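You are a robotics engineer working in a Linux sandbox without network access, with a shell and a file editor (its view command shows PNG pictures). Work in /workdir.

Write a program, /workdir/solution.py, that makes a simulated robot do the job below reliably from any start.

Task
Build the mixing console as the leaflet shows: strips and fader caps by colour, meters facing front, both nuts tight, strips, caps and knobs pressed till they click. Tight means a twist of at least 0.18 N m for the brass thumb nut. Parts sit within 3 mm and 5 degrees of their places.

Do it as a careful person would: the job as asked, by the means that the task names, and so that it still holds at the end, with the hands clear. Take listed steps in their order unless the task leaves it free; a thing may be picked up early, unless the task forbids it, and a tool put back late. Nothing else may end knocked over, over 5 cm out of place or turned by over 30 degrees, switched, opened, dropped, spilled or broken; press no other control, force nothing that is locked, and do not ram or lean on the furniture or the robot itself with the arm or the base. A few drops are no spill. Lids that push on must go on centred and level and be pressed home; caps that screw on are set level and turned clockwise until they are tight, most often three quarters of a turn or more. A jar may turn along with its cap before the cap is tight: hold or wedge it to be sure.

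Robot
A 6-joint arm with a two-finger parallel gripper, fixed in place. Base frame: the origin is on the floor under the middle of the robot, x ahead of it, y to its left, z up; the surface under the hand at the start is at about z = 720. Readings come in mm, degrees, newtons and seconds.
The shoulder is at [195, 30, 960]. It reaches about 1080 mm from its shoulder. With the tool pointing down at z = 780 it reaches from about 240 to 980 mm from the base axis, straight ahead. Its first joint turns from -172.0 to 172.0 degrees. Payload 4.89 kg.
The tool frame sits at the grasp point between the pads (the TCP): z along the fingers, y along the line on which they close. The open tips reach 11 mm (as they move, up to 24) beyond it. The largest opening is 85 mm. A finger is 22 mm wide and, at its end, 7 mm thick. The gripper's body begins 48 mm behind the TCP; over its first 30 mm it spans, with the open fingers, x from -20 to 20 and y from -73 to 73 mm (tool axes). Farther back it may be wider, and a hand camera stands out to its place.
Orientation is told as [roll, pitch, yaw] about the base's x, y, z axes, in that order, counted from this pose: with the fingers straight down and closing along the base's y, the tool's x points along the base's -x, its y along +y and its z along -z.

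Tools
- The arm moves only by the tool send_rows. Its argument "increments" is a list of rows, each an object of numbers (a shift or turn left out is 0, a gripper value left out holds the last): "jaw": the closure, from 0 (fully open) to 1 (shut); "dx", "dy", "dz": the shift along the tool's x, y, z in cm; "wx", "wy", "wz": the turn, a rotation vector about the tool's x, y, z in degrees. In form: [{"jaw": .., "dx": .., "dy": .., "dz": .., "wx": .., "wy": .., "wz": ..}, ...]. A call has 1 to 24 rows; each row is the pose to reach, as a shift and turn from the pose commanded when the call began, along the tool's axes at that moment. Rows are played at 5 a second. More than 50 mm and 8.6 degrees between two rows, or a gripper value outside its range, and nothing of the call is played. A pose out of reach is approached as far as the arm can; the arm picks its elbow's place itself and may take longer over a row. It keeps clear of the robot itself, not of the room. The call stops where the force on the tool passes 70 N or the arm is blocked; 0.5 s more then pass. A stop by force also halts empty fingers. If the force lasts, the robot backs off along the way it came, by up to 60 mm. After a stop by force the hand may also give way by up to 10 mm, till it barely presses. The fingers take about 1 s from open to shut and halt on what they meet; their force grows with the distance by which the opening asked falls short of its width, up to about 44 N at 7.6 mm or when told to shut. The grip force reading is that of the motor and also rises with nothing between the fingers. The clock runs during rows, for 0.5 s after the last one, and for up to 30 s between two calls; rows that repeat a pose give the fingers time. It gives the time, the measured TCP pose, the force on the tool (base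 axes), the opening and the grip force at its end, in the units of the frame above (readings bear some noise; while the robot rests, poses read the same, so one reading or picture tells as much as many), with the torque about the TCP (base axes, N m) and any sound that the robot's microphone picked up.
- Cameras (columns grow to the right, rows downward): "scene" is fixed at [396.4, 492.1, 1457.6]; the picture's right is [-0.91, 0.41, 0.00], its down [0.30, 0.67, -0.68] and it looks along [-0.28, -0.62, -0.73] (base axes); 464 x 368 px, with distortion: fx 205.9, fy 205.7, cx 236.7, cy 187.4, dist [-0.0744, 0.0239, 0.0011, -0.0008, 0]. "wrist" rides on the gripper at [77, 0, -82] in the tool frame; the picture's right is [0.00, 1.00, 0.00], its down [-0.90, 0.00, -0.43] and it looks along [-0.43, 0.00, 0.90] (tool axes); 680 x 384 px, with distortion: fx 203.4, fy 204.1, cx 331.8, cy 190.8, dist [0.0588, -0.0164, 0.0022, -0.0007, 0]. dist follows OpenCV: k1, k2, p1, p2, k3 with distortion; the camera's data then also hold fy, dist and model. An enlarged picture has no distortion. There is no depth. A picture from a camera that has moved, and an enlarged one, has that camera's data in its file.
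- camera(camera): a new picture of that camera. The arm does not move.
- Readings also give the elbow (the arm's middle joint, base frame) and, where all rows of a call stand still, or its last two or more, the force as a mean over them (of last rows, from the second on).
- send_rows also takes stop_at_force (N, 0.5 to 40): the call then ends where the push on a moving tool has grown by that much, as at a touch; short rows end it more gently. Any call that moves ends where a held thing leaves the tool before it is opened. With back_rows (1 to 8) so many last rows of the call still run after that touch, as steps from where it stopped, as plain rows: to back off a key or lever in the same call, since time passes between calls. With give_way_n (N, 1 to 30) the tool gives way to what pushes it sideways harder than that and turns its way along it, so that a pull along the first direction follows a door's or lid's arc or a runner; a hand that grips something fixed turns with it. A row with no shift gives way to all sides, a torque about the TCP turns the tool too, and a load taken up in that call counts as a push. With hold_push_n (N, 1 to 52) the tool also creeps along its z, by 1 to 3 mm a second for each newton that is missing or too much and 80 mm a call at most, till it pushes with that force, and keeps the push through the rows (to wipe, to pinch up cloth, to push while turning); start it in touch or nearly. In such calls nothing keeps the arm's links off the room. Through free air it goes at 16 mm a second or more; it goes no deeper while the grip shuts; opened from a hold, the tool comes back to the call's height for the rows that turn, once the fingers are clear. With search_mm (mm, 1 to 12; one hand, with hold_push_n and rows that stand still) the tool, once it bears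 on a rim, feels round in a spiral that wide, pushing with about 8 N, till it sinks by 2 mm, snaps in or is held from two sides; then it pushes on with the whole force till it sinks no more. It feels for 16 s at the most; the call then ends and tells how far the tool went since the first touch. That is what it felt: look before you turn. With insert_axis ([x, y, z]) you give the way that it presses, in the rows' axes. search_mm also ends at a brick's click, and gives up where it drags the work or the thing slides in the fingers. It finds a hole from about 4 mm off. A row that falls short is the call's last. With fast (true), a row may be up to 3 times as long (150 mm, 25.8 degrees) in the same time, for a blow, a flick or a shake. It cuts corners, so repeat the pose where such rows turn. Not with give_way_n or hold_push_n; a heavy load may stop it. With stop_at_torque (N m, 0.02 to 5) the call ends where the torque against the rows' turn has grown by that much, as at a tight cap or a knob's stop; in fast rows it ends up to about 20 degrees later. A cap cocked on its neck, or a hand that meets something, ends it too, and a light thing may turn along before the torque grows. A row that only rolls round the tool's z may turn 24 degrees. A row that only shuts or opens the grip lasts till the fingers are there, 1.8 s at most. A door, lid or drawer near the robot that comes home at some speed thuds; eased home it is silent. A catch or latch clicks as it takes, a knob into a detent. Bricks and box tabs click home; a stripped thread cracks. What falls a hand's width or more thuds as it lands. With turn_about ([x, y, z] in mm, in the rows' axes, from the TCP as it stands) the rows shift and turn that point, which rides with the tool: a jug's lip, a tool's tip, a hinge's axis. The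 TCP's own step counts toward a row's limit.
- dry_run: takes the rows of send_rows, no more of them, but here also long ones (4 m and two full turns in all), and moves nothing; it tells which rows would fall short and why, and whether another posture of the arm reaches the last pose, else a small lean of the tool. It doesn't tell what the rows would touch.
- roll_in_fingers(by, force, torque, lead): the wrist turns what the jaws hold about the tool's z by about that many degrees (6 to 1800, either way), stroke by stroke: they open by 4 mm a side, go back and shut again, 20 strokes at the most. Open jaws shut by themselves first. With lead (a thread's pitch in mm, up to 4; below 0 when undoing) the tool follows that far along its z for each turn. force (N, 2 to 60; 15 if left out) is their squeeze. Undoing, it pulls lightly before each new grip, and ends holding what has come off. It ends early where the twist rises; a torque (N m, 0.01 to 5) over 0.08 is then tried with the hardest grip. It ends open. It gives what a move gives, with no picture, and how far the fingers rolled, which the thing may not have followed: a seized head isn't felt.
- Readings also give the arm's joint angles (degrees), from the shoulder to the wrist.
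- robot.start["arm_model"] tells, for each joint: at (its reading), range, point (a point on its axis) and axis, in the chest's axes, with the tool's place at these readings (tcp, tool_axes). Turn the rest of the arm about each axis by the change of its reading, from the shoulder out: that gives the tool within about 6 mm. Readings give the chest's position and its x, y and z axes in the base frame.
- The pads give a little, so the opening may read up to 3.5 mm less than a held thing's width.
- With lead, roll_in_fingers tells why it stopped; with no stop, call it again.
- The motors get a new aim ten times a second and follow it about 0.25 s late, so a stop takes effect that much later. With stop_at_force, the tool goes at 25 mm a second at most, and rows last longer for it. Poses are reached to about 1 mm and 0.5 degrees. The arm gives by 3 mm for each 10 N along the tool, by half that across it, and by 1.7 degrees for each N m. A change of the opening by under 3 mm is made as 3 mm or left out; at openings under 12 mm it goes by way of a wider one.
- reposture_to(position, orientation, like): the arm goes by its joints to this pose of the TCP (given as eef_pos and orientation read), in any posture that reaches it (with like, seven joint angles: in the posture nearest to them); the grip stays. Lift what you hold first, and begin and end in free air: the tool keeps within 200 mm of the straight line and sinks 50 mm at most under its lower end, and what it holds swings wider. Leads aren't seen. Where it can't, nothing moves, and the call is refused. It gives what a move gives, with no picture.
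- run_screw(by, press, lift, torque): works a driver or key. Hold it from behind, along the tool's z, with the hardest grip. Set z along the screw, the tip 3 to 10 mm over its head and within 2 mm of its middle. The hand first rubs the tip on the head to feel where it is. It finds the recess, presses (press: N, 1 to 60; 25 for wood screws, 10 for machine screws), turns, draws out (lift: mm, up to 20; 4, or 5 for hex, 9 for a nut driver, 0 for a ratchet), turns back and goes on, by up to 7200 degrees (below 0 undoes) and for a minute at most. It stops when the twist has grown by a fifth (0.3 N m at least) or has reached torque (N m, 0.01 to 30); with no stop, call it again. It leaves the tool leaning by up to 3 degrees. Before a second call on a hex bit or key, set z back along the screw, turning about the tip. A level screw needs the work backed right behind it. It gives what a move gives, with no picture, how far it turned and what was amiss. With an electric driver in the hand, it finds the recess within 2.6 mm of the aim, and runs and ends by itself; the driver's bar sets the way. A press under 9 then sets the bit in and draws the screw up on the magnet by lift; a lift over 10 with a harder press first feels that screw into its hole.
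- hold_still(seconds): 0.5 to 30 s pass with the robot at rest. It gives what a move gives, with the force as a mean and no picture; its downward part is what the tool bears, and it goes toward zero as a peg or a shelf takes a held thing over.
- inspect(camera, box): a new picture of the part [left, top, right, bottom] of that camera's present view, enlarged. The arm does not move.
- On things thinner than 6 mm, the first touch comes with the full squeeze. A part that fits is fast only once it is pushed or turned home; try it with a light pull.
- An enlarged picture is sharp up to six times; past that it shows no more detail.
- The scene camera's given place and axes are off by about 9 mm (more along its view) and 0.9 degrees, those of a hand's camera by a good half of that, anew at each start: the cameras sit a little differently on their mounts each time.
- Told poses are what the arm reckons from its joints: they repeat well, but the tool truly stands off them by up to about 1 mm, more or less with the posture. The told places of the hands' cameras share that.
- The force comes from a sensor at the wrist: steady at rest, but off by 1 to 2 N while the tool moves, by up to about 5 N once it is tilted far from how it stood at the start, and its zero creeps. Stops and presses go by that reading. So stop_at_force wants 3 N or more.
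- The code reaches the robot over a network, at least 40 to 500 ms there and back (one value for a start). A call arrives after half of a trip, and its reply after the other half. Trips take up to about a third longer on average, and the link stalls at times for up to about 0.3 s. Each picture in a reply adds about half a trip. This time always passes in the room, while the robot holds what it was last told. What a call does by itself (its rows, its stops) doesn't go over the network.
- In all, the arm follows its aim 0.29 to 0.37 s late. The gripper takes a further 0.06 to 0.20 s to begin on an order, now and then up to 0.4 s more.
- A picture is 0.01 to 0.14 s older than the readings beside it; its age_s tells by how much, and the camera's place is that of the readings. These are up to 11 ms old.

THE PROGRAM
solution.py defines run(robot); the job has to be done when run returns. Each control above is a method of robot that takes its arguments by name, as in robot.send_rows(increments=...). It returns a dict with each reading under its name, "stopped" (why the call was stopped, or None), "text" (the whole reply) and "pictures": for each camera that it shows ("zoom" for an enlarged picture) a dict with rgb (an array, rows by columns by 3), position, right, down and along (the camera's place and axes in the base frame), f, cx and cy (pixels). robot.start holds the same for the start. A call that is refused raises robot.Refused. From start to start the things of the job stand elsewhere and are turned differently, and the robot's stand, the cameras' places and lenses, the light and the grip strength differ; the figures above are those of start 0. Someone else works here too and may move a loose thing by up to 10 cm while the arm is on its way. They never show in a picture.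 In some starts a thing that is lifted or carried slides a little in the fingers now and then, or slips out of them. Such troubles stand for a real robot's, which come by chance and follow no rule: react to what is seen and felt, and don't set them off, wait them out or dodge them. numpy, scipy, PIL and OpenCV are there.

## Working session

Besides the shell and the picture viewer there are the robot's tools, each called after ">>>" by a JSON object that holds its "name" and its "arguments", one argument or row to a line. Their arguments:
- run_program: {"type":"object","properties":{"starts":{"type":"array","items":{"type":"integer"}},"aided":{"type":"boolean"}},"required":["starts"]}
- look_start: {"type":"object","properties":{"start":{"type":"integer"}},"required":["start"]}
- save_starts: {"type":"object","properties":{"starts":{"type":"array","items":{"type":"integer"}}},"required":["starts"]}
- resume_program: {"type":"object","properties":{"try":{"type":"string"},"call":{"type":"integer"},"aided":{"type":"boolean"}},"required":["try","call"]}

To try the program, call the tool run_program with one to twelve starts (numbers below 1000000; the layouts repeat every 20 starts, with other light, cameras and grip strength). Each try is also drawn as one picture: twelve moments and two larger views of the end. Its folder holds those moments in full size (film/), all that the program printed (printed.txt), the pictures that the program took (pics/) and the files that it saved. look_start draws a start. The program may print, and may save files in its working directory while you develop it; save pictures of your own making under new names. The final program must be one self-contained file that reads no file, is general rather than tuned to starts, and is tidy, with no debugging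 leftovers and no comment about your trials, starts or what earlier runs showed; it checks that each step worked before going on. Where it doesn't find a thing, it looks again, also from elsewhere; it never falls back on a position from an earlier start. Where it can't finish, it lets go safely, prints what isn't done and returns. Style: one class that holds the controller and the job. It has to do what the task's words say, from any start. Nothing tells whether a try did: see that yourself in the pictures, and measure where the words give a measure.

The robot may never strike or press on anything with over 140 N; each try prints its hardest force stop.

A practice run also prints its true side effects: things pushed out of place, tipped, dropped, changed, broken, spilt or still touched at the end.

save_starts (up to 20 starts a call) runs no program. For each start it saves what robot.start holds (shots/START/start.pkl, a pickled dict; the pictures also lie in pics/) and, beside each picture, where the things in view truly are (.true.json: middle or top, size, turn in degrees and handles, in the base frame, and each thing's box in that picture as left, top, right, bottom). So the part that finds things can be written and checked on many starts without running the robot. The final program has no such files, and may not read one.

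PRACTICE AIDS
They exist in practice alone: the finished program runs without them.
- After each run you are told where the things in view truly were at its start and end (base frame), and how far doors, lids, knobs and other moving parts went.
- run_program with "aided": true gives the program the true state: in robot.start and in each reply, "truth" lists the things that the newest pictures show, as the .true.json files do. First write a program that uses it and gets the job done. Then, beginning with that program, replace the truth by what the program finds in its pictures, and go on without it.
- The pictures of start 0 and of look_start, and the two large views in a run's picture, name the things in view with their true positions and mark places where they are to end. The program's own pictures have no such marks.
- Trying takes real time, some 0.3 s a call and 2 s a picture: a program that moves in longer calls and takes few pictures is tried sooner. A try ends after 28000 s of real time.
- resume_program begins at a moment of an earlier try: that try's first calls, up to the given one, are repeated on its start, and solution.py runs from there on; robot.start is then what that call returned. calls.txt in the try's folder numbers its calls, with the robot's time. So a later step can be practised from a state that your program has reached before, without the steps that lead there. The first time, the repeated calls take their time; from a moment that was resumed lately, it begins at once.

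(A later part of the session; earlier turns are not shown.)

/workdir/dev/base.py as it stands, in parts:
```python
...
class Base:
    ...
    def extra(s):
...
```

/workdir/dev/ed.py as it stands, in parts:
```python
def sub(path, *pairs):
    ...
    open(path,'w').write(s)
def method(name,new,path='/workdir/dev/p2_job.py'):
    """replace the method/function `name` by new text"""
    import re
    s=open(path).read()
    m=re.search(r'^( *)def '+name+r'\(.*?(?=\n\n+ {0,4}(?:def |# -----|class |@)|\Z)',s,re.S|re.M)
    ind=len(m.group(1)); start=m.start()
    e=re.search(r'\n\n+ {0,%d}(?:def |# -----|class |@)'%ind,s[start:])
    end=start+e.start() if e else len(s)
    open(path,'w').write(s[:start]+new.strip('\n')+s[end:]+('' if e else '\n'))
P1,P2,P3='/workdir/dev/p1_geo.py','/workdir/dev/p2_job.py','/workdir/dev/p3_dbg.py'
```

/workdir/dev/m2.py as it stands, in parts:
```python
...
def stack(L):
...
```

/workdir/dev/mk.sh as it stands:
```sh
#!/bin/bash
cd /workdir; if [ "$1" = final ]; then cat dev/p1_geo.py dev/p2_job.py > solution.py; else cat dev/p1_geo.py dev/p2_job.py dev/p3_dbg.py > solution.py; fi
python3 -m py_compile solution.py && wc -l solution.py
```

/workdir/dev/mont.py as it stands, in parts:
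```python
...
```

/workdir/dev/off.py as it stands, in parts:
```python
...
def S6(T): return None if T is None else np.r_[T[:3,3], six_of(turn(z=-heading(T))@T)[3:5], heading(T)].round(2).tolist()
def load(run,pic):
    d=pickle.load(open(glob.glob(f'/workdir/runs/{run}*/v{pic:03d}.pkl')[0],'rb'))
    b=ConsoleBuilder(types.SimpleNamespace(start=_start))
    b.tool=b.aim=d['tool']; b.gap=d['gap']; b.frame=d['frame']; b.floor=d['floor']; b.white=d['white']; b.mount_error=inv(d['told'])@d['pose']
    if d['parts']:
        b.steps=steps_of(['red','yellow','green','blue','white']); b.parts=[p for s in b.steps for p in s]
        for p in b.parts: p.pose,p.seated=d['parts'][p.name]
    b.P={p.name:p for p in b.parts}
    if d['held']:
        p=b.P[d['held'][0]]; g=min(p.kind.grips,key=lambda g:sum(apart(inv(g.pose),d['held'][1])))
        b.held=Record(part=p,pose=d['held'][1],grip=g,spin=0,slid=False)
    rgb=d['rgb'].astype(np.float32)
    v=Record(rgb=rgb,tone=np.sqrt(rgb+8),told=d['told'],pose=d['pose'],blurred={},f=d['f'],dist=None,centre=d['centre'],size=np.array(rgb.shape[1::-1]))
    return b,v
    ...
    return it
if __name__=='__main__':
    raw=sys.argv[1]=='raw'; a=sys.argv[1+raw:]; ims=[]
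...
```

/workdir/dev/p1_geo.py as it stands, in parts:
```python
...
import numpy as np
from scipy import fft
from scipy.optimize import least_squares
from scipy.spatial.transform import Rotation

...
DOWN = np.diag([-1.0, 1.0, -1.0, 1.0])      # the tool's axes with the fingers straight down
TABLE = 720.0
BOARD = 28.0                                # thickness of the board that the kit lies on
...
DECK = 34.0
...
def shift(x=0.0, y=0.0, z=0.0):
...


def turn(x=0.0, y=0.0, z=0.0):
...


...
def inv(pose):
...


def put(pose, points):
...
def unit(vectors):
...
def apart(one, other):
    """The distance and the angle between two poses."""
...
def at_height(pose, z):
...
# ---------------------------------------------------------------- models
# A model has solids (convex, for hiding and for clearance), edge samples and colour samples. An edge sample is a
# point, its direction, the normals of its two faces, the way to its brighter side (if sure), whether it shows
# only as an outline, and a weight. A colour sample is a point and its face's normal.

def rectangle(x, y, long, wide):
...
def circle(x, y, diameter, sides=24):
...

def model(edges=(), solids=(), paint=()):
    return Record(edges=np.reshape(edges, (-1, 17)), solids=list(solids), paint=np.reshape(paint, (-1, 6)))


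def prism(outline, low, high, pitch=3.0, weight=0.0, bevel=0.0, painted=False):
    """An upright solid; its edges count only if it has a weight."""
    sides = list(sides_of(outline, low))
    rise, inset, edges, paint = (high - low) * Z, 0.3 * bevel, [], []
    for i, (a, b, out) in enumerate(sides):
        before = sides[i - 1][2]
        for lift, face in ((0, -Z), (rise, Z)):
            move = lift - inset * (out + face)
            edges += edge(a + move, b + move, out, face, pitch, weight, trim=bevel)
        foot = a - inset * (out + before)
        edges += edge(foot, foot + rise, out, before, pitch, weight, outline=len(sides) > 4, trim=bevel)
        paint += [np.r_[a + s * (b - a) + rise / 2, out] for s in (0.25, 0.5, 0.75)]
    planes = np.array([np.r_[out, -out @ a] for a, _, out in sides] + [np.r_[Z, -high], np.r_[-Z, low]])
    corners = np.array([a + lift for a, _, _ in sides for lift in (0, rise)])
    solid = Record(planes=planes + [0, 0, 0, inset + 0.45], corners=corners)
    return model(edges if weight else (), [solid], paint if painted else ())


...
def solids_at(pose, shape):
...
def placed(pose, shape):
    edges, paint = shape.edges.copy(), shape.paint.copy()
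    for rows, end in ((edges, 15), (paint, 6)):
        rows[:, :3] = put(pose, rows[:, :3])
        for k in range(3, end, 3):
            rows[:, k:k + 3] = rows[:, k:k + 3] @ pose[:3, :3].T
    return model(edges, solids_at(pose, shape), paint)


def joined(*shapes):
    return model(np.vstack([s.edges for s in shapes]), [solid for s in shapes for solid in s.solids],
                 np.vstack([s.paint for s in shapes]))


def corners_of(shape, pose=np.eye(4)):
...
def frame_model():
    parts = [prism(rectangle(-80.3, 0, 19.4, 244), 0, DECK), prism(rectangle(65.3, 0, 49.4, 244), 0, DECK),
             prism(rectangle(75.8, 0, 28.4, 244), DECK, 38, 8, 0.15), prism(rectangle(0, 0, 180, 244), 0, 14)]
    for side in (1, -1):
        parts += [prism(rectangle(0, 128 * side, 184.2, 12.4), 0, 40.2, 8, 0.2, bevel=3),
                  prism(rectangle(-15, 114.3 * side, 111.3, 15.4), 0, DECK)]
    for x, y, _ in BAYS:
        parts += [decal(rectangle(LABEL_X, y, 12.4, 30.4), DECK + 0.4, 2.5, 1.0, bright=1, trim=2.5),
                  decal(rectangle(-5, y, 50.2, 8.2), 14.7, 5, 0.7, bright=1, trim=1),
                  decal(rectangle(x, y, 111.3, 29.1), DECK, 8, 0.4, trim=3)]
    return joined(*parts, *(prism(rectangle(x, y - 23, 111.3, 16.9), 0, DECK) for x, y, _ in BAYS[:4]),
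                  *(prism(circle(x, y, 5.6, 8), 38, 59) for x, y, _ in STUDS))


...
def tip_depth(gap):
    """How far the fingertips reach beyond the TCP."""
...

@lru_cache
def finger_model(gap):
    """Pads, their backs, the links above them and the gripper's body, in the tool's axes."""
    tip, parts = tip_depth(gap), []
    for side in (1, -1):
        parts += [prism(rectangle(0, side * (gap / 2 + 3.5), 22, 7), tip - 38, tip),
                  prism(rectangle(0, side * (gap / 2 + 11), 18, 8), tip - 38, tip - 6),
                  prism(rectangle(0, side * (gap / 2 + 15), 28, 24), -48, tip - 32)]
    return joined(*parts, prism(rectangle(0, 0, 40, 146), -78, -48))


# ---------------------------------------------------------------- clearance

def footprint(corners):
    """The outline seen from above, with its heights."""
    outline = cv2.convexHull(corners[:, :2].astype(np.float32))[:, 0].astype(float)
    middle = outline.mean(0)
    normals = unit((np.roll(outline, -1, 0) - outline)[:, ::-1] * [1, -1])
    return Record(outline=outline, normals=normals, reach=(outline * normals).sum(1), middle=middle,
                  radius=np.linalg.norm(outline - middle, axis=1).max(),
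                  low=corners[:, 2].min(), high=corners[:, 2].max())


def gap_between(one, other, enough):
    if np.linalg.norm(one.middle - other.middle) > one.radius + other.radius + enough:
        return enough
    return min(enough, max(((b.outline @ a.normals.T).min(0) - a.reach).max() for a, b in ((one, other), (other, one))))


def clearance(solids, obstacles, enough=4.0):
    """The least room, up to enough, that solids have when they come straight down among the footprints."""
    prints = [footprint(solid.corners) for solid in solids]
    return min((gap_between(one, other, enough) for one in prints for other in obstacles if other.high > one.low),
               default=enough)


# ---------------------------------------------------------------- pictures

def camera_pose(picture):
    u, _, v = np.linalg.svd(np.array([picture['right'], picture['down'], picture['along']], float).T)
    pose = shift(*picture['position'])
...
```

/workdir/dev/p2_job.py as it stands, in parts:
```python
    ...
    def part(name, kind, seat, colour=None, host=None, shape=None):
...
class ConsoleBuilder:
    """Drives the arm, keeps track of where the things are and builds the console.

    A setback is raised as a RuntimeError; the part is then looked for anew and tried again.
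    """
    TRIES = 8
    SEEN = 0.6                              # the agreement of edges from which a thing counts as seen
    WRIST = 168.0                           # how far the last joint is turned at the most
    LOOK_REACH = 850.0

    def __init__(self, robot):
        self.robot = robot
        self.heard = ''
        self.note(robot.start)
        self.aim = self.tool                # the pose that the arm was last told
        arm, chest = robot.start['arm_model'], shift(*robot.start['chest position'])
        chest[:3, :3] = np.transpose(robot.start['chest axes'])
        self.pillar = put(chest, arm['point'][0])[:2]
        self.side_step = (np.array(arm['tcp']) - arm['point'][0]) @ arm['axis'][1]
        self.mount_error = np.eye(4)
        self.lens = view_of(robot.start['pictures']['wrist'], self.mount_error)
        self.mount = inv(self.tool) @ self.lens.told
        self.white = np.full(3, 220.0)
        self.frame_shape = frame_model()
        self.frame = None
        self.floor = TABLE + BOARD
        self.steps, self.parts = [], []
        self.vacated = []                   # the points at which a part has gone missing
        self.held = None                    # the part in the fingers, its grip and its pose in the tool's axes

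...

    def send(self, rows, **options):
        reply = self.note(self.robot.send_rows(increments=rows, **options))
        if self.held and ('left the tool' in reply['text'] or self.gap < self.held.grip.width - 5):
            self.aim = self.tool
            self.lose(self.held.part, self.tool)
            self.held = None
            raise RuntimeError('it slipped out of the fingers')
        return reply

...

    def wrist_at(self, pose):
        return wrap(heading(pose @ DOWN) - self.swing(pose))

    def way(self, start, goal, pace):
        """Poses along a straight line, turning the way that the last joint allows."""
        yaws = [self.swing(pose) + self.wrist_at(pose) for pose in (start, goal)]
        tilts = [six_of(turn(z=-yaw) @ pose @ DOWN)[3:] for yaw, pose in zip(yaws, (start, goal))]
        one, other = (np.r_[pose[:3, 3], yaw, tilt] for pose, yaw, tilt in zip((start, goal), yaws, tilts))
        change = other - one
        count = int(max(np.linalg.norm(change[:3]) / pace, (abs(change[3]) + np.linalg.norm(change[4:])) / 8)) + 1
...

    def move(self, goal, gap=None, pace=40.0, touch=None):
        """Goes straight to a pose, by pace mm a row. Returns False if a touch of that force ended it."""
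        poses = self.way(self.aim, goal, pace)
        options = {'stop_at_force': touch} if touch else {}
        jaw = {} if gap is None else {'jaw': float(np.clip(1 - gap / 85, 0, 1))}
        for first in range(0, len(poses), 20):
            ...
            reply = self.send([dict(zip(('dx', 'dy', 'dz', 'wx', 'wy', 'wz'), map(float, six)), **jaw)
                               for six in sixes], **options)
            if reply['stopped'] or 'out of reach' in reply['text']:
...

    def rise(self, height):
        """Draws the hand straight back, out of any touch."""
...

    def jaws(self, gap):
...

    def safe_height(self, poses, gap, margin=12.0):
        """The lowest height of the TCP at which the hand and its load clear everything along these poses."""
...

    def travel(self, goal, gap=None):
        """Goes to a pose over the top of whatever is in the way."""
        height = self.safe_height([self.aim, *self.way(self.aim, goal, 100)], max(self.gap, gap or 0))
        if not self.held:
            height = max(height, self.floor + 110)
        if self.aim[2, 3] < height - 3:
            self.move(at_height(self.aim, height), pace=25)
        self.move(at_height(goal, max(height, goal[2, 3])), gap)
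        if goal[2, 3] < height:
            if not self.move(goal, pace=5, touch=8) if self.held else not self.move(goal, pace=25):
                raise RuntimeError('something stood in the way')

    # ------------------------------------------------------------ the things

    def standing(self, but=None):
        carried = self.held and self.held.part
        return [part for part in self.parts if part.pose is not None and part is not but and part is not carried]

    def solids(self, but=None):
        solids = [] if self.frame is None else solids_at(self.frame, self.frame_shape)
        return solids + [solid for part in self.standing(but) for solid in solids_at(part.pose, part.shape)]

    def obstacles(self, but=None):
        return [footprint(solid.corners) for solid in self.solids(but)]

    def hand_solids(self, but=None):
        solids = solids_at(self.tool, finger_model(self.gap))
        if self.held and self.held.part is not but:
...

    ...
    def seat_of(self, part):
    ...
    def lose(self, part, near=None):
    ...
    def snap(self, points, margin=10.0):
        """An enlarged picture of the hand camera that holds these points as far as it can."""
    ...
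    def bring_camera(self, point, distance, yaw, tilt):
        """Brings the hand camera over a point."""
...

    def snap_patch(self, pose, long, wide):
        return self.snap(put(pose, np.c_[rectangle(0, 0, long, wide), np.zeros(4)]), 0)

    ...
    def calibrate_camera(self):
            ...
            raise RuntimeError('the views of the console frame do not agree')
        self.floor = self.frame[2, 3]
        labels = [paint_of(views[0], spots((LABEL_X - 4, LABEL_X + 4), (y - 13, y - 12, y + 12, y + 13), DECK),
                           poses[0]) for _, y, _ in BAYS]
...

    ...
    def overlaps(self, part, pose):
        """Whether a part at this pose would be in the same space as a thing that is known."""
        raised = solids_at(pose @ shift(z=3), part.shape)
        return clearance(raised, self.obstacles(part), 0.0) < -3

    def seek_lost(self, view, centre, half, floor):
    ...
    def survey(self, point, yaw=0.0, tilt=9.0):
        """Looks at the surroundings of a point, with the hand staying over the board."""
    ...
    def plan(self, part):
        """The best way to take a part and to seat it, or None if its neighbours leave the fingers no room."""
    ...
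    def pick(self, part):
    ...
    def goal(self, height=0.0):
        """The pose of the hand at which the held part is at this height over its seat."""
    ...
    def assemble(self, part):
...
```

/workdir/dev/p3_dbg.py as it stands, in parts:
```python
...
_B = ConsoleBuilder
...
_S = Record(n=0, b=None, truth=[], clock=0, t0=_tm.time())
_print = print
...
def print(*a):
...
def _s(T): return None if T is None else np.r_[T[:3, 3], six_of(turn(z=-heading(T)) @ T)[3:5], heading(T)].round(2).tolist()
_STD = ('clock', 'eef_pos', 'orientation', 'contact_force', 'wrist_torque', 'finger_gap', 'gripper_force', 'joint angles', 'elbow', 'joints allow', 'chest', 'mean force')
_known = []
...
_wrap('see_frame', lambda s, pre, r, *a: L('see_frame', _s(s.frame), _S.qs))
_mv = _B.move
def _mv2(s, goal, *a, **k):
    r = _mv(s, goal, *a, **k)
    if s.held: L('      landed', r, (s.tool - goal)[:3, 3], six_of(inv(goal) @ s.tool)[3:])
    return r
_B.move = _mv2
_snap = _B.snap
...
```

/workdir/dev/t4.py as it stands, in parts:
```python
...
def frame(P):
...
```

View /tmp/a.png

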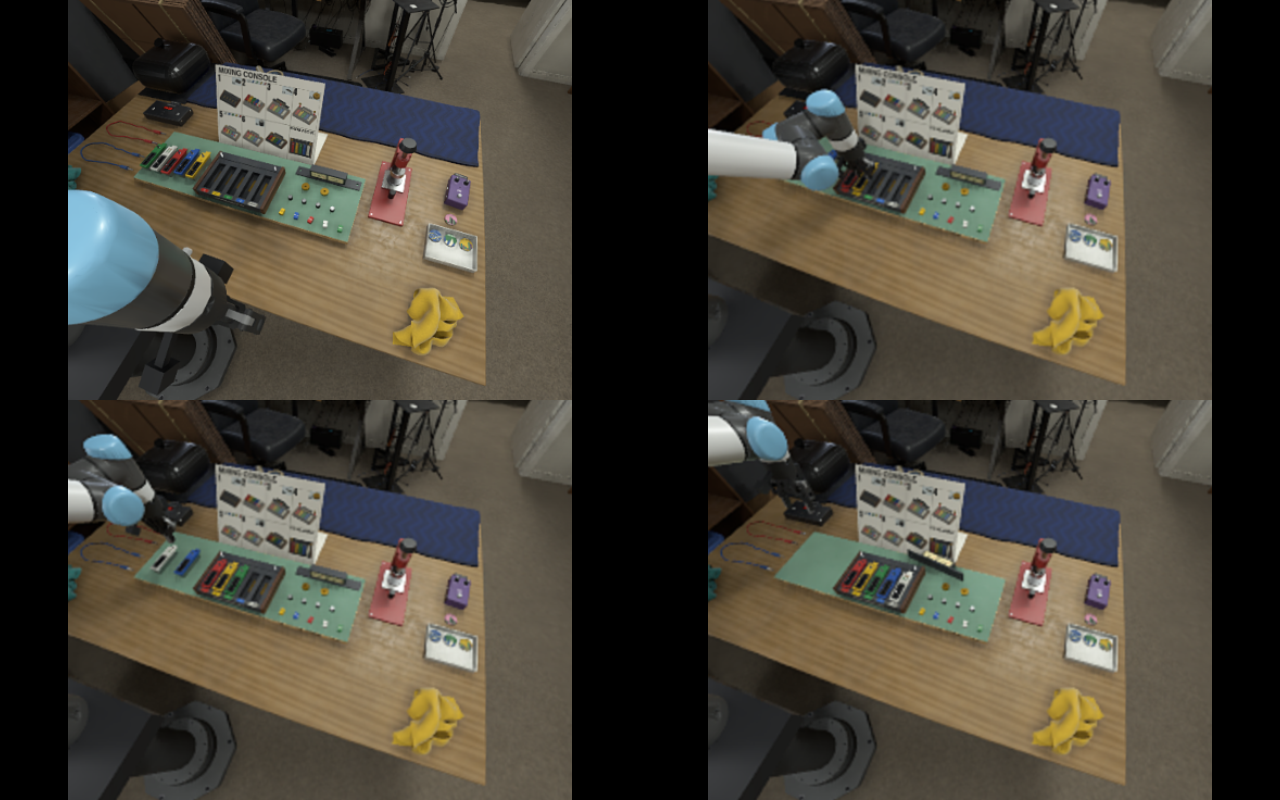

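```bash
cd /workdir; cp dev/p1_geo.py dev/p1_v1.py; cp dev/p2_job.py dev/p2_v1.py; cat > /tmp/e.py <<'EOF'
import sys; sys.path.insert(0,'/workdir/dev')
from ed import *
import re
sub(P1,
'''# A model has solids (convex, for hiding and for clearance), edge samples and colour samples. An edge sample is a
# point, its direction, the normals of its two faces, the way to its brighter side (if sure), whether it shows
# only as an outline, and a weight. A colour sample is a point and its face's normal.''',
'''# A model has convex solids, a skin of points on them, edge samples and colour samples. An edge sample is a point,
# its direction, the normals of its two faces, the way to its brighter side (if sure), whether it shows only as an
# outline, and a weight. A colour sample is a point and its face's normal.''',
'''def model(edges=(), solids=(), paint=()):
    return Record(edges=np.reshape(edges, (-1, 17)), solids=list(solids), paint=np.reshape(paint, (-1, 6)))
''',
'''def model(edges=(), solids=(), paint=(), skin=()):
    return Record(edges=np.reshape(edges, (-1, 17)), solids=list(solids), paint=np.reshape(paint, (-1, 6)),
                  skin=np.reshape(skin, (-1, 3)))


def lattice(*ticks):
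    return np.stack(np.meshgrid(*ticks, indexing='ij'), -1).reshape(-1, len(ticks))


def outside(planes, points):
    """How far points are outside of a convex solid."""
    return (points @ planes[:, :3].T + planes[:, 3]).max(-1)
''',
'''    solid = Record(planes=planes + [0, 0, 0, inset + 0.45], corners=corners)
    return model(edges if weight else (), [solid], paint if painted else ())
''',
'''    grid = lattice(*(np.linspace(a, b, int((b - a) / pitch) + 2) for a, b in zip(corners.min(0), corners.max(0))))
    rims = np.array([row[:3] for row in edges])
    skin = np.vstack([corners, grid[np.abs(outside(planes, grid)) < 0.1], rims[:len(rims) * (len(sides) > 4)]])
    solid = Record(planes=planes + [0, 0, 0, inset + 0.45], corners=corners)
    return model(edges if weight else (), [solid], paint if painted else (), skin)
''',
'''    return model(edges, solids_at(pose, shape), paint)''','''    return model(edges, solids_at(pose, shape), paint, put(pose, shape.skin))''',
'''                 np.vstack([s.paint for s in shapes]))''','''                 np.vstack([s.paint for s in shapes]), np.vstack([s.skin for s in shapes]))''',
'''    parts = [prism(rectangle(-80.3, 0, 19.4, 244), 0, DECK), prism(rectangle(65.3, 0, 49.4, 244), 0, DECK),
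             prism(rectangle(75.8, 0, 28.4, 244), DECK, 38, 8, 0.15), prism(rectangle(0, 0, 180, 244), 0, 14)]''',
'''    parts = [prism(rectangle(-80.3, 0, 19.4, 244), 0, DECK), prism(rectangle(65.3, 0, 49.4, 244), 0, DECK),
             prism(rectangle(75.8, 0, 28.4, 244), DECK, 38, 8, 0.15), prism(rectangle(0, 0, 180, 244), 0, 14)]''',
)
s=open(P1).read()
a=s.index('@lru_cache\ndef finger_model'); b=s.index('# ---------------------------------------------------------------- pictures')
s=s[:a]+'''@lru_cache
def hand_model(gap):
    """Pads, their backs, the links above them, the gripper's body and the camera, in the tool's axes."""
    tip, parts = tip_depth(gap), []
    for side in (1, -1):
        parts += [prism(rectangle(0, side * (gap / 2 + 3.5), 22, 7), tip - 38, tip, 3.7),
                  prism(rectangle(0, side * (gap / 2 + 11), 18, 8), tip - 38, tip - 6, 4.6),
                  prism(rectangle(0, side * (gap / 2 + 15), 28, 24), -48, tip - 32, 7.1)]
    flank = np.array([(48, 42 + 0.37 * gap), (70, 62 + 0.13 * gap), (95, 62 + 0.1 * gap), (140, 40)])
    body = placed(turn(y=90), prism(np.vstack([flank * [1, -1], flank[::-1]]), -20, 20, 10))
    return joined(*parts, body, prism(circle(0, 0, 84, 12), -200, -85, 20), prism(rectangle(66, 0, 60, 70), -125, -84, 12))


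def surroundings_model():
    """The board about the frame, and what the arm keeps out of: the leaflet behind and the bench on either side."""
    return joined(prism(rectangle(30, 0, 270, 850), -BOARD, 0, 200), prism(rectangle(330, 0, 200, 1400), -BOARD, 40, 200),
                  *(prism(rectangle(180 + 20 * k, 0, 20, 430), -BOARD, 25 * k, 200) for k in range(11)),
                  *(prism(rectangle(200, side * 585, 460, 230), -BOARD, 190, 200) for side in (1, -1)))


# ---------------------------------------------------------------- clearance

def terrain(solids, margin):
    """A map of the solids' heights, two cells to the mm, with each solid taken to be wider by the margin."""
    corners = np.vstack([solid.corners[:, :2] for solid in solids])
    origin = corners.min(0) - 2 * margin - 2
    heights = np.full(np.int32(2 * (corners.max(0) + 2 * margin + 2 - origin))[::-1], TABLE, np.float32)
    for solid in sorted(solids, key=lambda solid: solid.corners[:, 2].max()):
        outline = cv2.convexHull(np.int32(32 * (solid.corners[:, :2] - origin)))
        top = float(solid.corners[:, 2].max())
        cv2.fillConvexPoly(heights, outline, top, shift=4)
        cv2.polylines(heights, [outline], True, top, round(4 * margin), shift=4)
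    return Record(heights=heights, origin=origin, margin=margin)


def headroom(ground, points):
    """The least height of the points over a terrain."""
    cells = np.int32(np.clip(2 * (points[:, :2] - ground.origin) + 0.5, 0, np.array(ground.heights.shape[::-1]) - 1))
    return float((points[:, 2] - ground.heights[cells[:, 1], cells[:, 0]]).min())


def room_for(points, grounds):
    """The widest margin that the points keep from the terrain."""
    return max((ground.margin for ground in grounds if headroom(ground, points) > 0), default=0.0)


def sunk(points, solids):
    """How deep the deepest of the points lies in one of the solids."""
    return max(-outside(solid.planes, points).min() for solid in solids)


def core_of(shape):
    """Points inside a model."""
    return np.vstack([(1 - s) * solid.corners.mean(0) + s * solid.corners for solid in shape.solids
                      for s in (0, 0.4, 0.8)])


'''+s[b:]
open(P1,'w').write(s)

sub(P2,
'''    LOOK_REACH = 850.0
''','''    REACH = 790.0                           # from the shoulder to the end of the forearm, nearly stretched
    LINKS = (242.0, 100.0, 127.0)           # from the TCP to the wrist's middle, and its two links to the forearm
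''',
'''        self.pillar = put(chest, arm['point'][0])[:2]
''','''        self.shoulder = put(chest, arm['point'][0])
''',
'''        self.frame = None
        self.floor = TABLE + BOARD
''','''        self.frame = None
        self.floor = TABLE + BOARD
        self.site = shift(560, 0, self.floor)               # where the frame stood at first
        self.surroundings = prism(rectangle(0, 0, 600, 1400), -BOARD, 0, 200)
''')
method('swing','''
    def arm_at(self, hand):
        """For a pose of the hand: the wrist's joints, how far the arm is stretched and the last joint is turned."""
        middle = put(hand, (0, 0, -self.LINKS[0]))
        x, y, _ = middle - self.shoulder
        swing = np.degrees(np.arctan2(y, x) - np.arcsin(min(self.side_step / np.hypot(x, y), 1.0)))
        side = put(turn(z=swing), Y)
        link = unit(np.cross(hand[:3, 2], side))
        joints = middle - np.cumsum([0 * Z, self.LINKS[1] * link, self.LINKS[2] * side], 0)
        return Record(joints=joints, swing=swing, stretch=np.linalg.norm(joints[2] - self.shoulder),
                      wrist=np.degrees(np.arctan2(-link @ hand[:3, 1], -link @ hand[:3, 0])))
''')
method('wrist_at','''
    def reaches(self, hand):
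        arm = self.arm_at(hand)
        return abs(arm.wrist) < self.WRIST and 220 < arm.stretch < self.REACH + 15

    def bulk(self, hand, gap):
        """Points on the hand and on the wrist."""
        balls = self.arm_at(hand).joints[:, None] + 58 * unit(lattice(*[(-1, 0, 1)] * 3))
        return np.vstack([put(hand, hand_model(round(gap)).skin), *balls])
''')
sub(P2,'''        yaws = [self.swing(pose) + self.wrist_at(pose) for pose in (start, goal)]
''','''        yaws = [arm.swing + arm.wrist for arm in map(self.arm_at, (start, goal))]
''',
'''    def move(self, goal, gap=None, pace=40.0, touch=None):
        """Goes straight to a pose, by pace mm a row. Returns False if a touch of that force ended it."""
        poses = self.way(self.aim, goal, pace)
''','''    def follow(self, poses, gap=None, touch=None):
        """Goes through poses, one to a row. Returns False if a touch of that force ended it."""
''',
'''    def rise(self, height):''','''    def move(self, goal, pace, touch=None):
        """Goes straight to a pose, by pace mm a row."""
        return self.follow(self.way(self.aim, goal, pace), touch=touch)

    def rise(self, height):''')
method('safe_height','''
    def safe_heights(self, poses, gap, margin):
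        """The lowest heights of the TCP at which the hand and its load keep clear of everything in these poses."""
        ground, heights = terrain(self.solids(), margin + 4), []
        for pose in poses:
            points = [self.bulk(pose, gap)] + ([put(pose @ self.held.pose, self.held.part.shape.skin)] if self.held else [])
            heights.append(pose[2, 3] + margin - min(headroom(ground, some) for some in points))
        return np.array(heights)
''')
method('travel','''
    def travel(self, goal, gap=None):
        """Goes to a pose over whatever is in the way. A load is carried low, so that it cannot fall far."""
        pace, margin = (20, 8) if self.held else (34, 16)
        poses = [self.aim, *self.way(self.aim, at_height(goal, self.aim[2, 3]), pace)]
        needs = maximum_filter1d(self.safe_heights(poses, max(self.gap, gap or 0), margin), 3)
        if not self.held:
            needs = np.maximum(needs, self.floor + 110)
        needs[[0, -1]] = np.maximum(needs[[0, -1]], (self.aim[2, 3], goal[2, 3]))
        needs = np.minimum(np.maximum.accumulate(needs), np.maximum.accumulate(needs[::-1])[::-1])
        rows = np.arange(len(needs))
        heights = (needs - pace * np.abs(rows[:, None] - rows)).max(1)
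        if heights[0] > self.aim[2, 3] + 1:
            self.move(at_height(self.aim, heights[0]), pace)
        self.follow([at_height(pose, height) for pose, height in zip(poses[1:], heights[1:])], gap)
        if heights[-1] > goal[2, 3] + 0.1 and not (self.move(goal, 5, touch=8) if self.held else self.move(goal, 25)):
            raise RuntimeError('something stood in the way')
''')
method('solids','''
    def solids(self, but=None):
        solids = solids_at(self.site, self.surroundings)
        if self.frame is not None:
            solids += solids_at(self.frame, self.frame_shape)
        return solids + [solid for part in self.standing(but) for solid in solids_at(part.pose, part.shape)]
''')
s=open(P2).read()
a=s.index('    def obstacles(self'); b=s.index('    def hand_solids')
s=s[:a]+s[b:]
s=s.replace('finger_model(self.gap)','hand_model(round(self.gap))')
open(P2,'w').write(s)
EOF
python3 /tmp/e.py; grep -n "finger_model\|obstacles\|clearance\|wrist_at\|pillar\|safe_height\|\.move(" dev/p2_job.py
```

```text
166:    def safe_heights(self, poses, gap, margin):
178:        needs = maximum_filter1d(self.safe_heights(poses, max(self.gap, gap or 0), margin), 3)
186:            self.move(at_height(self.aim, heights[0]), pace)
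188:        if heights[-1] > goal[2, 3] + 0.1 and not (self.move(goal, 5, touch=8) if self.held else self.move(goal, 25)):
244:        out = hand[:2, 3] - self.pillar
333:        return clearance(raised, self.obstacles(part), 0.0) < -3
424:        obstacles = self.obstacles(part)
425:        here, there = ([other for other in obstacles if np.linalg.norm(other.middle - pose[:2, 3]) < other.radius + 120]
430:            if abs(self.wrist_at(hand)) > self.WRIST:
433:                room = clearance(solids_at(hand, finger_model(grip.width + spare)), here, 3.0)
441:                room = clearance(solids_at(final, finger_model(grip.width + 4)), there, 2.0)
442:                if room > 0 and abs(self.wrist_at(final)) < self.WRIST:
456:            self.travel(at_height(hand, self.safe_height([hand], plan.opening, 9.0)), plan.opening)
464:        if not self.move(part.pose @ plan.grip.pose, pace=3, touch=5):
504:        self.move(self.goal(entry + 3), pace=6)
505:        self.move(self.goal(-1), pace=1.5, touch=4)
524:            home = not self.move(self.aim @ shift(z=-4), pace=0.5, touch=4)
596:            self.move(shift(z=-6) @ hand, pace=1.5, touch=4)
```

```bash
cd /workdir; cat > /tmp/e.py <<'EOF'
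import sys; sys.path.insert(0,'/workdir/dev')
from ed import *
sub(P1,'from scipy import fft\n','from scipy import fft\nfrom scipy.ndimage import maximum_filter1d\n')
sub(P2,'''        out = hand[:2, 3] - self.pillar
        hand[:2, 3] -= unit(out) * max(np.linalg.norm(out) - self.LOOK_REACH, 0)
''','''        while self.arm_at(hand).stretch > self.REACH:
            hand[:3, 3] += 5 * unit(self.shoulder - hand[:3, 3]) * [1, 1, 0]
''',
'''        raised = solids_at(pose @ shift(z=3), part.shape)
        return clearance(raised, self.obstacles(part), 0.0) < -3
''','''        return sunk(put(pose, core_of(part.shape)), self.solids(part)) > 2
''',
'''        obstacles = self.obstacles(part)
        here, there = ([other for other in obstacles if np.linalg.norm(other.middle - pose[:2, 3]) < other.radius + 120]
                       for pose in (part.pose, seat))
''','''        grounds = [terrain(self.solids(part), margin) for margin in (0.5, 1.2, 2.0, 3.0)]
''',
'''            if abs(self.wrist_at(hand)) > self.WRIST:
''','''            if not self.reaches(hand):
''',
'''                room = clearance(solids_at(hand, finger_model(grip.width + spare)), here, 3.0)
                if room > 0.5:
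''','''                room = room_for(self.bulk(hand, grip.width + spare), grounds)
                if room:
''',
'''                room = clearance(solids_at(final, finger_model(grip.width + 4)), there, 2.0)
                if room > 0 and abs(self.wrist_at(final)) < self.WRIST:
''','''                room = room_for(self.bulk(final, grip.width + 4), grounds[:3])
                if room and self.reaches(final):
''',
'''self.safe_height([hand], plan.opening, 9.0)''','''self.safe_heights([hand], plan.opening, 9)[0]''',
'''        self.floor = self.frame[2, 3]
''','''        self.floor, self.site, self.surroundings = self.frame[2, 3], self.frame, surroundings_model()
''')
sub(P3,'''_mv = _B.move
def _mv2(s, goal, *a, **k):
    r = _mv(s, goal, *a, **k)
    if s.held:''','''_mv = _B.follow
def _mv2(s, poses, *a, **k):
    r = _mv(s, poses, *a, **k); goal = poses[-1]
    if s.held:''','_B.move = _mv2','_B.follow = _mv2')
sub('/workdir/dev/off.py',"b.mount_error=inv(d['told'])@d['pose']","b.mount_error=inv(d['told'])@d['pose']\n    if b.frame is not None: b.site=b.frame; b.surroundings=surroundings_model()")
EOF
python3 /tmp/e.py; dev/mk.sh; cat > /tmp/t.py <<'EOF'
import time; exec(open('/workdir/dev/off.py').read().split("if __name__")[0])
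b,v=load('017_start28',14)
print(b.arm_at(b.tool), b.side_step, b.shoulder)
s=_start; b0=ConsoleBuilder(types.SimpleNamespace(start=s)); print(b0.arm_at(b0.tool), s['arm_model']['point'][4], s['joint angles'])
t=time.time(); g=terrain(b.solids(),12); print(time.time()-t, g.heights.shape, len(hand_model(30).skin), [len(p.shape.skin) for p in b.parts])
for p in b.parts:
    if p.host: continue
    t=time.time(); r=b.plan(p); print(p.name, r and (r.grip.width,S6(p.pose@r.grip.pose@DOWN),r.opening,r.cost), round(time.time()-t,2))
import matplotlib; matplotlib.use('Agg'); import matplotlib.pyplot as plt
f,a=plt.subplots(1,4,figsize=(16,6))
a[0].imshow(terrain(b.solids(),3).heights.T[::-1,::-1],vmin=720,vmax=830)
for ax,(g,i) in zip(a[1:],((85,1),(5,1),(30,0))):
    P=hand_model(g).skin; ax.plot(P[:,i],-P[:,2],'.',ms=2); ax.set_aspect(1)
plt.tight_layout(); plt.savefig('/tmp/a.png',dpi=80)
EOF
python3 /tmp/t.py
```

```text
1300 solution.py
namespace(joints=array([[ 597.66, -560.92, 1199.12],
       [ 542.17, -478.21, 1208.05],
       [ 436.7 , -548.96, 1208.05]]), swing=np.float64(-56.14541942158816), stretch=np.float64(710.5648753004097), wrist=np.float64(55.80548596747562)) 133.96130999999997 [ 60.    0.1 960. ]
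namespace(joints=array([[ 302.8 , -477.9 , 1323.9 ],
       [ 281.23, -380.25, 1323.9 ],
       [ 157.22, -407.65, 1323.9 ]]), swing=np.float64(-77.54136006984243), stretch=np.float64(555.1008780280515), wrist=np.float64(77.54136006984243)) [157.1, -407.5, 363.8] [-77.6, 4.3, 0.0, 94.6, 98.8, 90.0, -77.6]
0.014915227890014648 (2904, 1174) 1714 [940, 940, 940, 940, 868, 1372, 532, 532, 482, 482, 482, 482, 482, 418, 418, 418, 418]Traceback (most recent call last):
  File "/tmp/t.py", line 8, in <module>
    t=time.time(); r=b.plan(p); print(p.name, r and (r.grip.width,S6(p.pose@r.grip.pose@DOWN),r.opening,r.cost), round(time.time()-t,2))
                     ~~~~~~^^^
  File "sol", line 991, in plan
ValueError: matmul: Input operand 0 does not have enough dimensions (has 0, gufunc core with signature (n?,k),(k,m?)->(n?,m?) requires 1)
```

```bash
cd /workdir; sed -i "s/load('017_start28',14)/load('017_start28',34)/; s/if p.host: continue/if p.host or p.pose is None: continue/" /tmp/t.py; python3 /tmp/t.py 2>&1 | tail -12
```

```text
yellow strip (32, [464.86, -224.11, 810.82, 0.0, 0.0, 0.04], 42, -25.99875797349031) 0.03
green strip (32, [479.69, 114.39, 796.48, 0.0, 0.0, -0.07], 42, -34.99779915095301) 0.03
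blue strip (32, [491.79, -35.28, 796.48, 0.0, 0.0, 0.02], 42, -34.99951745856532) 0.03
white strip (32, [479.75, 64.4, 796.48, 0.0, 0.0, 0.04], 42, -34.99878197675375) 0.03
meter bridge (30, [598.27, -558.24, 795.47, 0.0, 0.0, -89.97], 40, -23.300877607716245) 0.06
left nut (28, [532.0, -495.06, 777.14, 0.0, 0.0, 0.0], 38, -35.0) 0.1
right nut (28, [531.91, -565.36, 777.14, 0.0, 0.0, 0.0], 38, -35.0) 0.07
Traceback (most recent call last):
  File "/tmp/t.py", line 9, in <module>
    import matplotlib; matplotlib.use('Agg'); import matplotlib.pyplot as plt
    ^^^^^^^^^^^^^^^^^
ModuleNotFoundError: No module named 'matplotlib'
```

```bash
cd /workdir; cat > /tmp/t.py <<'EOF'
import time; exec(open('/workdir/dev/off.py').read().split("if __name__")[0])
b,v=load('017_start28',34)
H=terrain(b.solids(),3).heights.T[::-1,::-1]
im=cv2.applyColorMap(np.uint8(np.clip((H-720)*2,0,255)),cv2.COLORMAP_TURBO); im=cv2.resize(im,(1200,int(1200*H.shape[0]/H.shape[1])),interpolation=cv2.INTER_AREA)
c=np.full((480,1200,3),255,np.uint8)
for k,(g,i) in enumerate(((85,1),(5,1),(30,0))):
    for p in hand_model(g).skin: cv2.circle(c,(int(200+400*k+2*p[i]),int(410+2*p[2])),1,(0,0,0),-1)
cv2.imwrite('/tmp/a.png',np.vstack([im,c]))
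EOF
python3 /tmp/t.py
```

```text
(no output)
```

View /tmp/a.png

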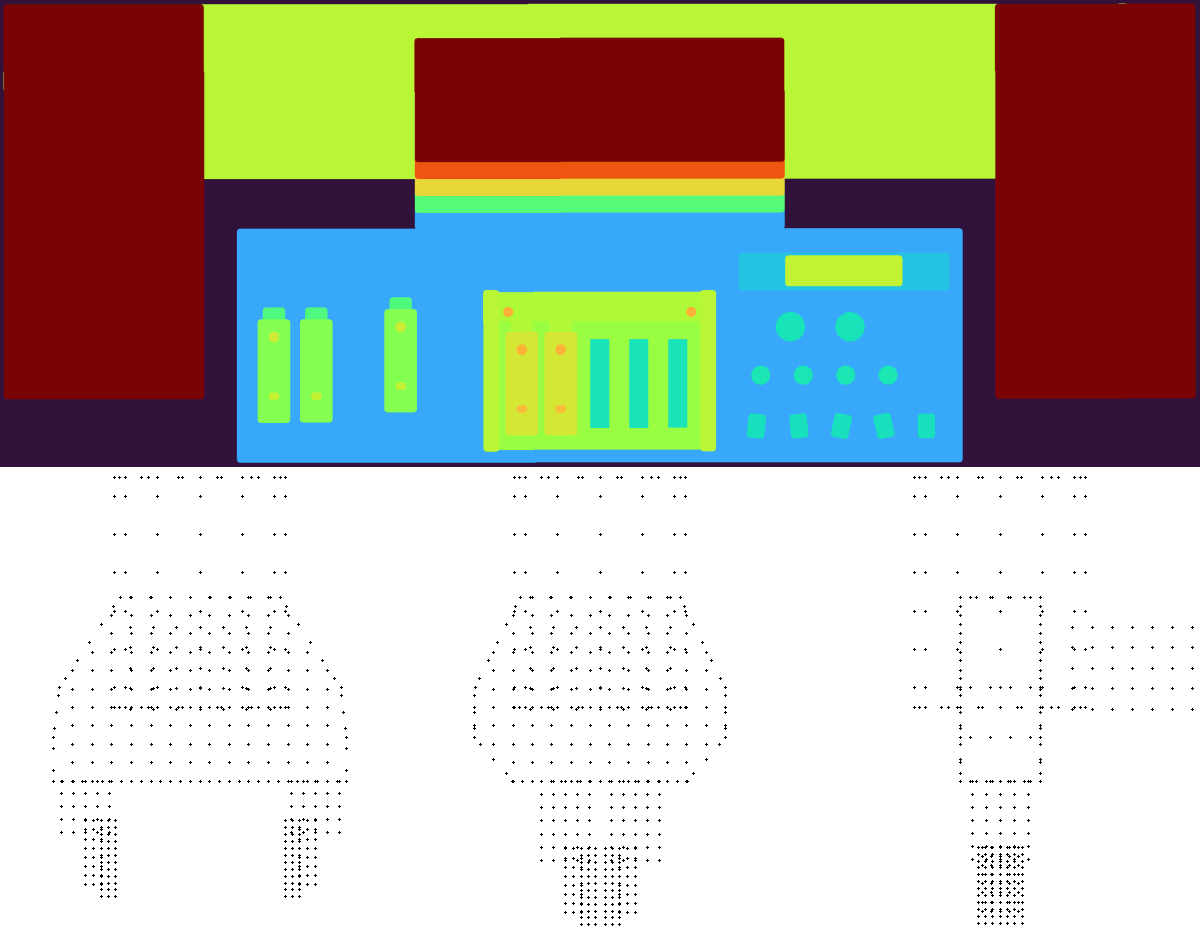

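```bash
cd /workdir; cat > /tmp/e.py <<'EOF'
import sys; sys.path.insert(0,'/workdir/dev')
from ed import *
sub(P1,'''    return joined(*parts, body, prism(circle(0, 0, 84, 12), -200, -85, 20), prism(rectangle(66, 0, 60, 70), -125, -84, 12))
''','''    camera = model(skin=prism(rectangle(66, 0, 60, 70), -125, -80, 12).skin)
    return joined(*parts, body, camera, prism(circle(0, 0, 84, 12), -200, -95, 20))
''')
EOF
python3 /tmp/e.py
cat > dev/mk.sh <<'EOF'
#!/bin/bash
cd /workdir; if [ "$1" = final ]; then cat dev/p1_geo.py dev/p2_job.py > solution.py; else cat dev/p1_geo.py dev/p2_job.py dev/p3_dbg.py "$@" > solution.py; fi
python3 -m py_compile solution.py && wc -l solution.py
EOF
cat > dev/x_probe.py <<'EOF'

def _work(s):
    at = put(s.frame, (-185, -150, 0))
    for name, gap, tilt in (('camdown', 14, turn(y=48)), ('camdown', 14, turn(y=62)), ('camdown+roll', 14, turn(y=42, x=42)), ('roll', 5, turn(x=62)), ('roll', 40, turn(x=62)), ('camup', 14, turn(y=-62))):
        hand = tilt @ DOWN
        back = -hand[:3, 2]
        hand = shift(*at) @ turn(z=90 - np.degrees(np.arctan2(back[1], back[0]))) @ hand
        if not s.reaches(hand): hand = shift(*at) @ turn(z=180) @ shift(*-at) @ hand
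        cam = put(hand, s.mount[:3, 3]) - hand[:3, 3]
        z = s.safe_heights([hand], gap, 25)[0]
        try:
            s.travel(at_height(hand, z), gap)
            ok = s.move(at_height(hand, z - 55), 2, touch=4)
            P = s.bulk(s.tool, s.gap); i = P[:, 2].argmin()
            _print(name, gap, 'cam dz', cam[2].round(), 'touched', not ok, 'model low', (P[i, 2] - TABLE).round(1), put(inv(s.tool), P[i]).round(), 'tips', (put(s.tool, hand_model(gap).skin[:900])[:, 2].min() - TABLE).round(1), s.arm_at(s.tool).wrist.round())
            s.move(at_height(s.aim, z + 30), 15)
        except RuntimeError as e: _print(name, e)
    s.travel(shift(*at) @ shift(z=200) @ DOWN)
_B.work = _work
EOF
dev/mk.sh dev/x_probe.py
```

```text
1320 solution.py
```

>>> {"name": "run_program", "arguments": {
  "starts": [36],
  "aided": true
}}

```text
start 36: the program ran to its end; ended at 157 s after 77 calls; force stops 0; side effects: none; picture: runs/018_start36/film.png
truly, at the start (base frame, mm): meter bridge middle [747.0, -508.0, 769.0], turned -90.0 degrees; red channel strip middle [637.0, 65.0, 770.0], turned -90.0 degrees; yellow channel strip middle [649.0, -35.0, 770.0], turned -90.0 degrees; green channel strip middle [637.0, 165.0, 770.0], turned -90.0 degrees; blue channel strip middle [649.0, 15.0, 770.0], turned -90.0 degrees; white main strip middle [637.0, 115.0, 769.0], turned -90.0 degrees; brass thumb nut middle [682.0, -445.0, 755.0], turned -90.0 degrees; brass thumb nut middle [682.0, -515.0, 755.0], turned -90.0 degrees; red fader cap middle [565.0, -505.0, 754.0], turned -102.0 degrees; yellow fader cap middle [565.0, -405.0, 754.0], turned -96.0 degrees; green fader cap middle [565.0, -605.0, 754.0], turned -90.0 degrees; blue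 fader cap middle [565.0, -455.0, 754.0], turned -84.0 degrees; white fader cap middle [565.0, -555.0, 754.0], turned -78.0 degrees; gain knob middle [625.0, -410.0, 755.0], turned -90.0 degrees; gain knob middle [625.0, -460.0, 755.0], turned -40.0 degrees; gain knob middle [625.0, -510.0, 755.0], turned 10.0 degrees
truly, at the end (base frame, mm): meter bridge middle [747.0, -508.0, 769.0], turned -90.0 degrees; red channel strip middle [637.0, 65.0, 770.0], turned -90.0 degrees; yellow channel strip middle [649.0, -35.0, 770.0], turned -90.0 degrees; green channel strip middle [637.0, 165.0, 770.0], turned -90.0 degrees; blue channel strip middle [649.0, 15.0, 770.0], turned -90.0 degrees; white main strip middle [637.0, 115.0, 769.0], turned -90.0 degrees; brass thumb nut middle [682.0, -445.0, 755.0], turned -90.0 degrees; brass thumb nut middle [682.0, -515.0, 755.0], turned -90.0 degrees; red fader cap middle [565.0, -505.0, 754.0], turned -102.0 degrees; yellow fader cap middle [565.0, -405.0, 754.0], turned -96.0 degrees; green fader cap middle [565.0, -605.0, 754.0], turned -90.0 degrees; blue fader cap middle [565.0, -455.0, 754.0], turned -84.0 degrees; white fader cap middle [565.0, -555.0, 754.0], turned -78.0 degrees; gain knob middle [625.0, -460.0, 755.0], turned -40.0 degrees; gain knob middle [625.0, -510.0, 755.0], turned 10.0 degrees; gain knob middle [625.0, -560.0, 755.0], turned 60.0 degrees
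camdown 14 cam dz 112.0 touched True model low 0.3 [-11.  14.  24.] tips 0.3 145.0
camdown 14 cam dz 106.0 touched True model low 23.0 [-139.   48. -215.] tips 23.7 151.0
camdown+roll 14 cam dz 88.0 touched True model low -1.3 [ -9. -22.  18.] tips -1.3 -165.0
roll 5 cam dz 38.0 touched True model low 22.6 [ -47. -140. -215.] tips 23.0 -118.0
roll 40 cam dz 38.0 touched True model low -2.8 [  9. -35.  16.] tips -2.8 -118.0
camup 14 cam dz -29.0 touched True model low -10.0 [ 96. -35. -80.] tips 15.8 -29.0
c77 not done: red strip, yellow strip, green strip, blue strip, white strip, meter bridge, left nut, right nut, red fader cap, yellow fader cap, green fader cap, blue fader cap, white fader cap, knob of the red strip, knob of the yellow strip, knob of the green strip, knob of the blue strip
clock 157.1 calls 77 cpu 9 real 56
```

```bash
cd /workdir; grep -E "stop_at_force" runs/018_start36/log.txt | grep stopped | cut -c1-330
```

```text
[  67.3 c43]    send_rows {'stop_at_force': 4} [445.1, -370.6, 744.5] [-0.2, 48.1, 89.6] F [-0.7, 2.4, -0.2] g 13.7 stopped in row 15: the force on the tool changed by as much as was asked; the commanded pose now lies on the row's line, as far along as the tool got
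[  78.3 c48]    send_rows {'stop_at_force': 4} [445.6, -371.3, 764.8] [-0.6, 61.9, 89.6] F [-0.5, 2.2, -1.2] g 13.7 the forearm leant on something, up to 76 N | hardest press of base, trunk or arm so far: 74 N | stops so far: 1 | stopped in row 12: the arm was blocked (forearm on something outside); the commanded pose is now the
[  99.9 c55]    send_rows {'stop_at_force': 4} [444.1, -371.0, 746.7] [50.0, 37.6, 152.8] F [-0.6, 2.2, 0.5] g 13.7 hardest press of base, trunk or arm so far: 74 N | stops so far: 1 | stopped in row 16: the force on the tool changed by as much as was asked; the commanded pose now lies on the row's line, as far along as the tool
[ 116.6 c61]    send_rows {'stop_at_force': 4} [444.9, -370.8, 766.8] [62.4, 0.1, -179.8] F [-0.1, 1.9, -1.3] g 5.2 the forearm leant on something, up to 76 N | hardest press of base, trunk or arm so far: 75 N | stops so far: 2 | stopped in row 7: the arm was blocked (forearm on something outside); the commanded pose is now the 
[ 130.1 c67]    send_rows {'stop_at_force': 4} [444.6, -370.1, 755.6] [62.0, 0.0, -179.8] F [0.0, 1.8, 1.1] g 40.0 hardest press of base, trunk or arm so far: 75 N | stops so far: 2 | stopped in row 6: the force on the tool changed by as much as was asked; the commanded pose now lies on the row's line, as far along as the tool g
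[ 146.8 c73]    send_rows {'stop_at_force': 4} [444.5, -371.1, 756.8] [0.0, -61.8, -90.0] F [0.0, 2.7, -0.5] g 14.4 hardest press of base, trunk or arm so far: 75 N | stops so far: 2 | stopped in row 20: the force on the tool changed by as much as was asked; the commanded pose now lies on the row's line, as far along as the tool
```

```bash
cd /workdir
cat > /tmp/e.py <<'EOF'
import sys; sys.path.insert(0,'/workdir/dev')
from ed import *
sub(P1,'rectangle(66, 0, 60, 70), -125, -80','rectangle(62, 0, 54, 70), -125, -79')
sub(P2,'+ 58 * unit(','+ 72 * unit(',
'''    def send(self, rows, **options):
''','''    def send(self, rows, trail=(), **options):
        """Plays rows. A load that is missed on the way through the trail's poses fell some three rows earlier."""
''',
'''            self.lose(self.held.part, self.tool)
''','''            trail = trail or [self.tool]
            nearest = int(np.argmin([apart(pose, self.tool)[0] for pose in trail]))
            self.lose(self.held.part, trail[max(nearest - 3, 0)] @ self.held.pose)
''',
'''                               for six in sixes], **options)''','''                               for six in sixes], poses, **options)''',
'''            hand[:3, 3] += 5 * unit(self.shoulder - hand[:3, 3]) * [1, 1, 0]
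''','''            hand[:3, 3] += 5 * unit(self.shoulder - hand[:3, 3]) * [1, 1, 0]
        hand[2, 3] = max(hand[2, 3], self.safe_heights([hand], 85, 16)[0])
''',
'''    def snap_patch(self''','''    def look_around(self, point, half):
        """Slanting views from four sides of what lies within half of a point."""
        views, swing = [], self.arm_at(shift(*point) @ DOWN).swing
        for yaw in np.array([135, 45, -45, -135]) * np.copysign(1, self.arm_at(self.aim).wrist):
            self.bring_camera(point, 130 + half, swing + yaw, -20)
            view = self.snap(point + np.c_[circle(0, 0, 2 * half), np.zeros(24)], 0)
            view.screens = self.hand_solids()
            views.append(view)
        return views

    def snap_patch(self''')
EOF
python3 /tmp/e.py
cat > dev/x_data.py <<'EOF'

def _work(s):
    rng = np.random.default_rng(int(abs(s.frame[0, 3]) * 1000) % 100000)
    n = 0
    for parts in s.steps:
        for part in sorted(parts, key=lambda p: 1e3 if p.pose is None else apart(p.pose, s.frame)[0]):
            try:
                if part.sort == 'strip' and rng.random() < 0.55:
                    s.assemble(part); continue
                s.pick(part)
                home = s.tool.copy()
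                seat = s.seat_of(part) if not part.host or part.host.done else s.frame @ part.host.seat @ part.seat
                goal = seat @ shift(z=part.kind.entry + 14) @ turn(z=s.held.spin) @ inv(s.held.pose)
                f = rng.uniform(0.25, 1.0)
                hand = s.way(home, goal, 5); hand = hand[int(f * (len(hand) - 1))]
                wild = rng.random() < 0.7
                if wild: hand = shift(*hand[:3, 3]) @ turn(*rng.uniform(-30, 30, 2), 0) @ turn(z=rng.uniform(-50, 50)) @ shift(*-hand[:3, 3]) @ hand
                if not s.reaches(hand): hand = goal
                s.travel(at_height(hand, s.safe_heights([hand], s.gap, 8)[0] + wild * rng.uniform(0, 35)))
                last = s.tool @ s.held.pose
                s.held = None; part.pose = None
                s.send([{'jaw': 0.0}, {'jaw': 0.0}]); s.rise(50)
                radius = np.linalg.norm(corners_of(part.shape)[:, :2], axis=1).max()
                point = np.r_[last[:2, 3] + rng.uniform(-15, 15, 2), s.floor + 25]
                views = s.look_around(point, radius + 65)
                _pk.dump(dict(name=part.name, point=point, truth=_S.truth, frame=s.frame, floor=s.floor, white=s.white, parts={p.name: (p.pose, p.seated) for p in s.parts},
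                              views=[dict(rgb=v.rgb.astype(np.uint8), told=v.told, pose=v.pose, f=v.f, centre=v.centre, screens=v.screens) for v in views]), open(f'd{n:02d}.pkl', 'wb'))
                n += 1
            except (RuntimeError, s.robot.Refused) as e:
                _print(part.name, e); s.held = None; s.jaws(60); s.rise(50); s.vacated = []
_B.work = _work
_B.find = lambda s, part: part.pose is None and (s.survey(part.last[:3, 3]) if part.last is not None else 0) or (part.pose is None and (_ for _ in ()).throw(RuntimeError('gone')))
def _snap3(s, *a, **k): return _snap(s, *a, **k)
_B.snap = _snap3
EOF
dev/mk.sh dev/x_data.py
```

```text
1349 solution.py
```

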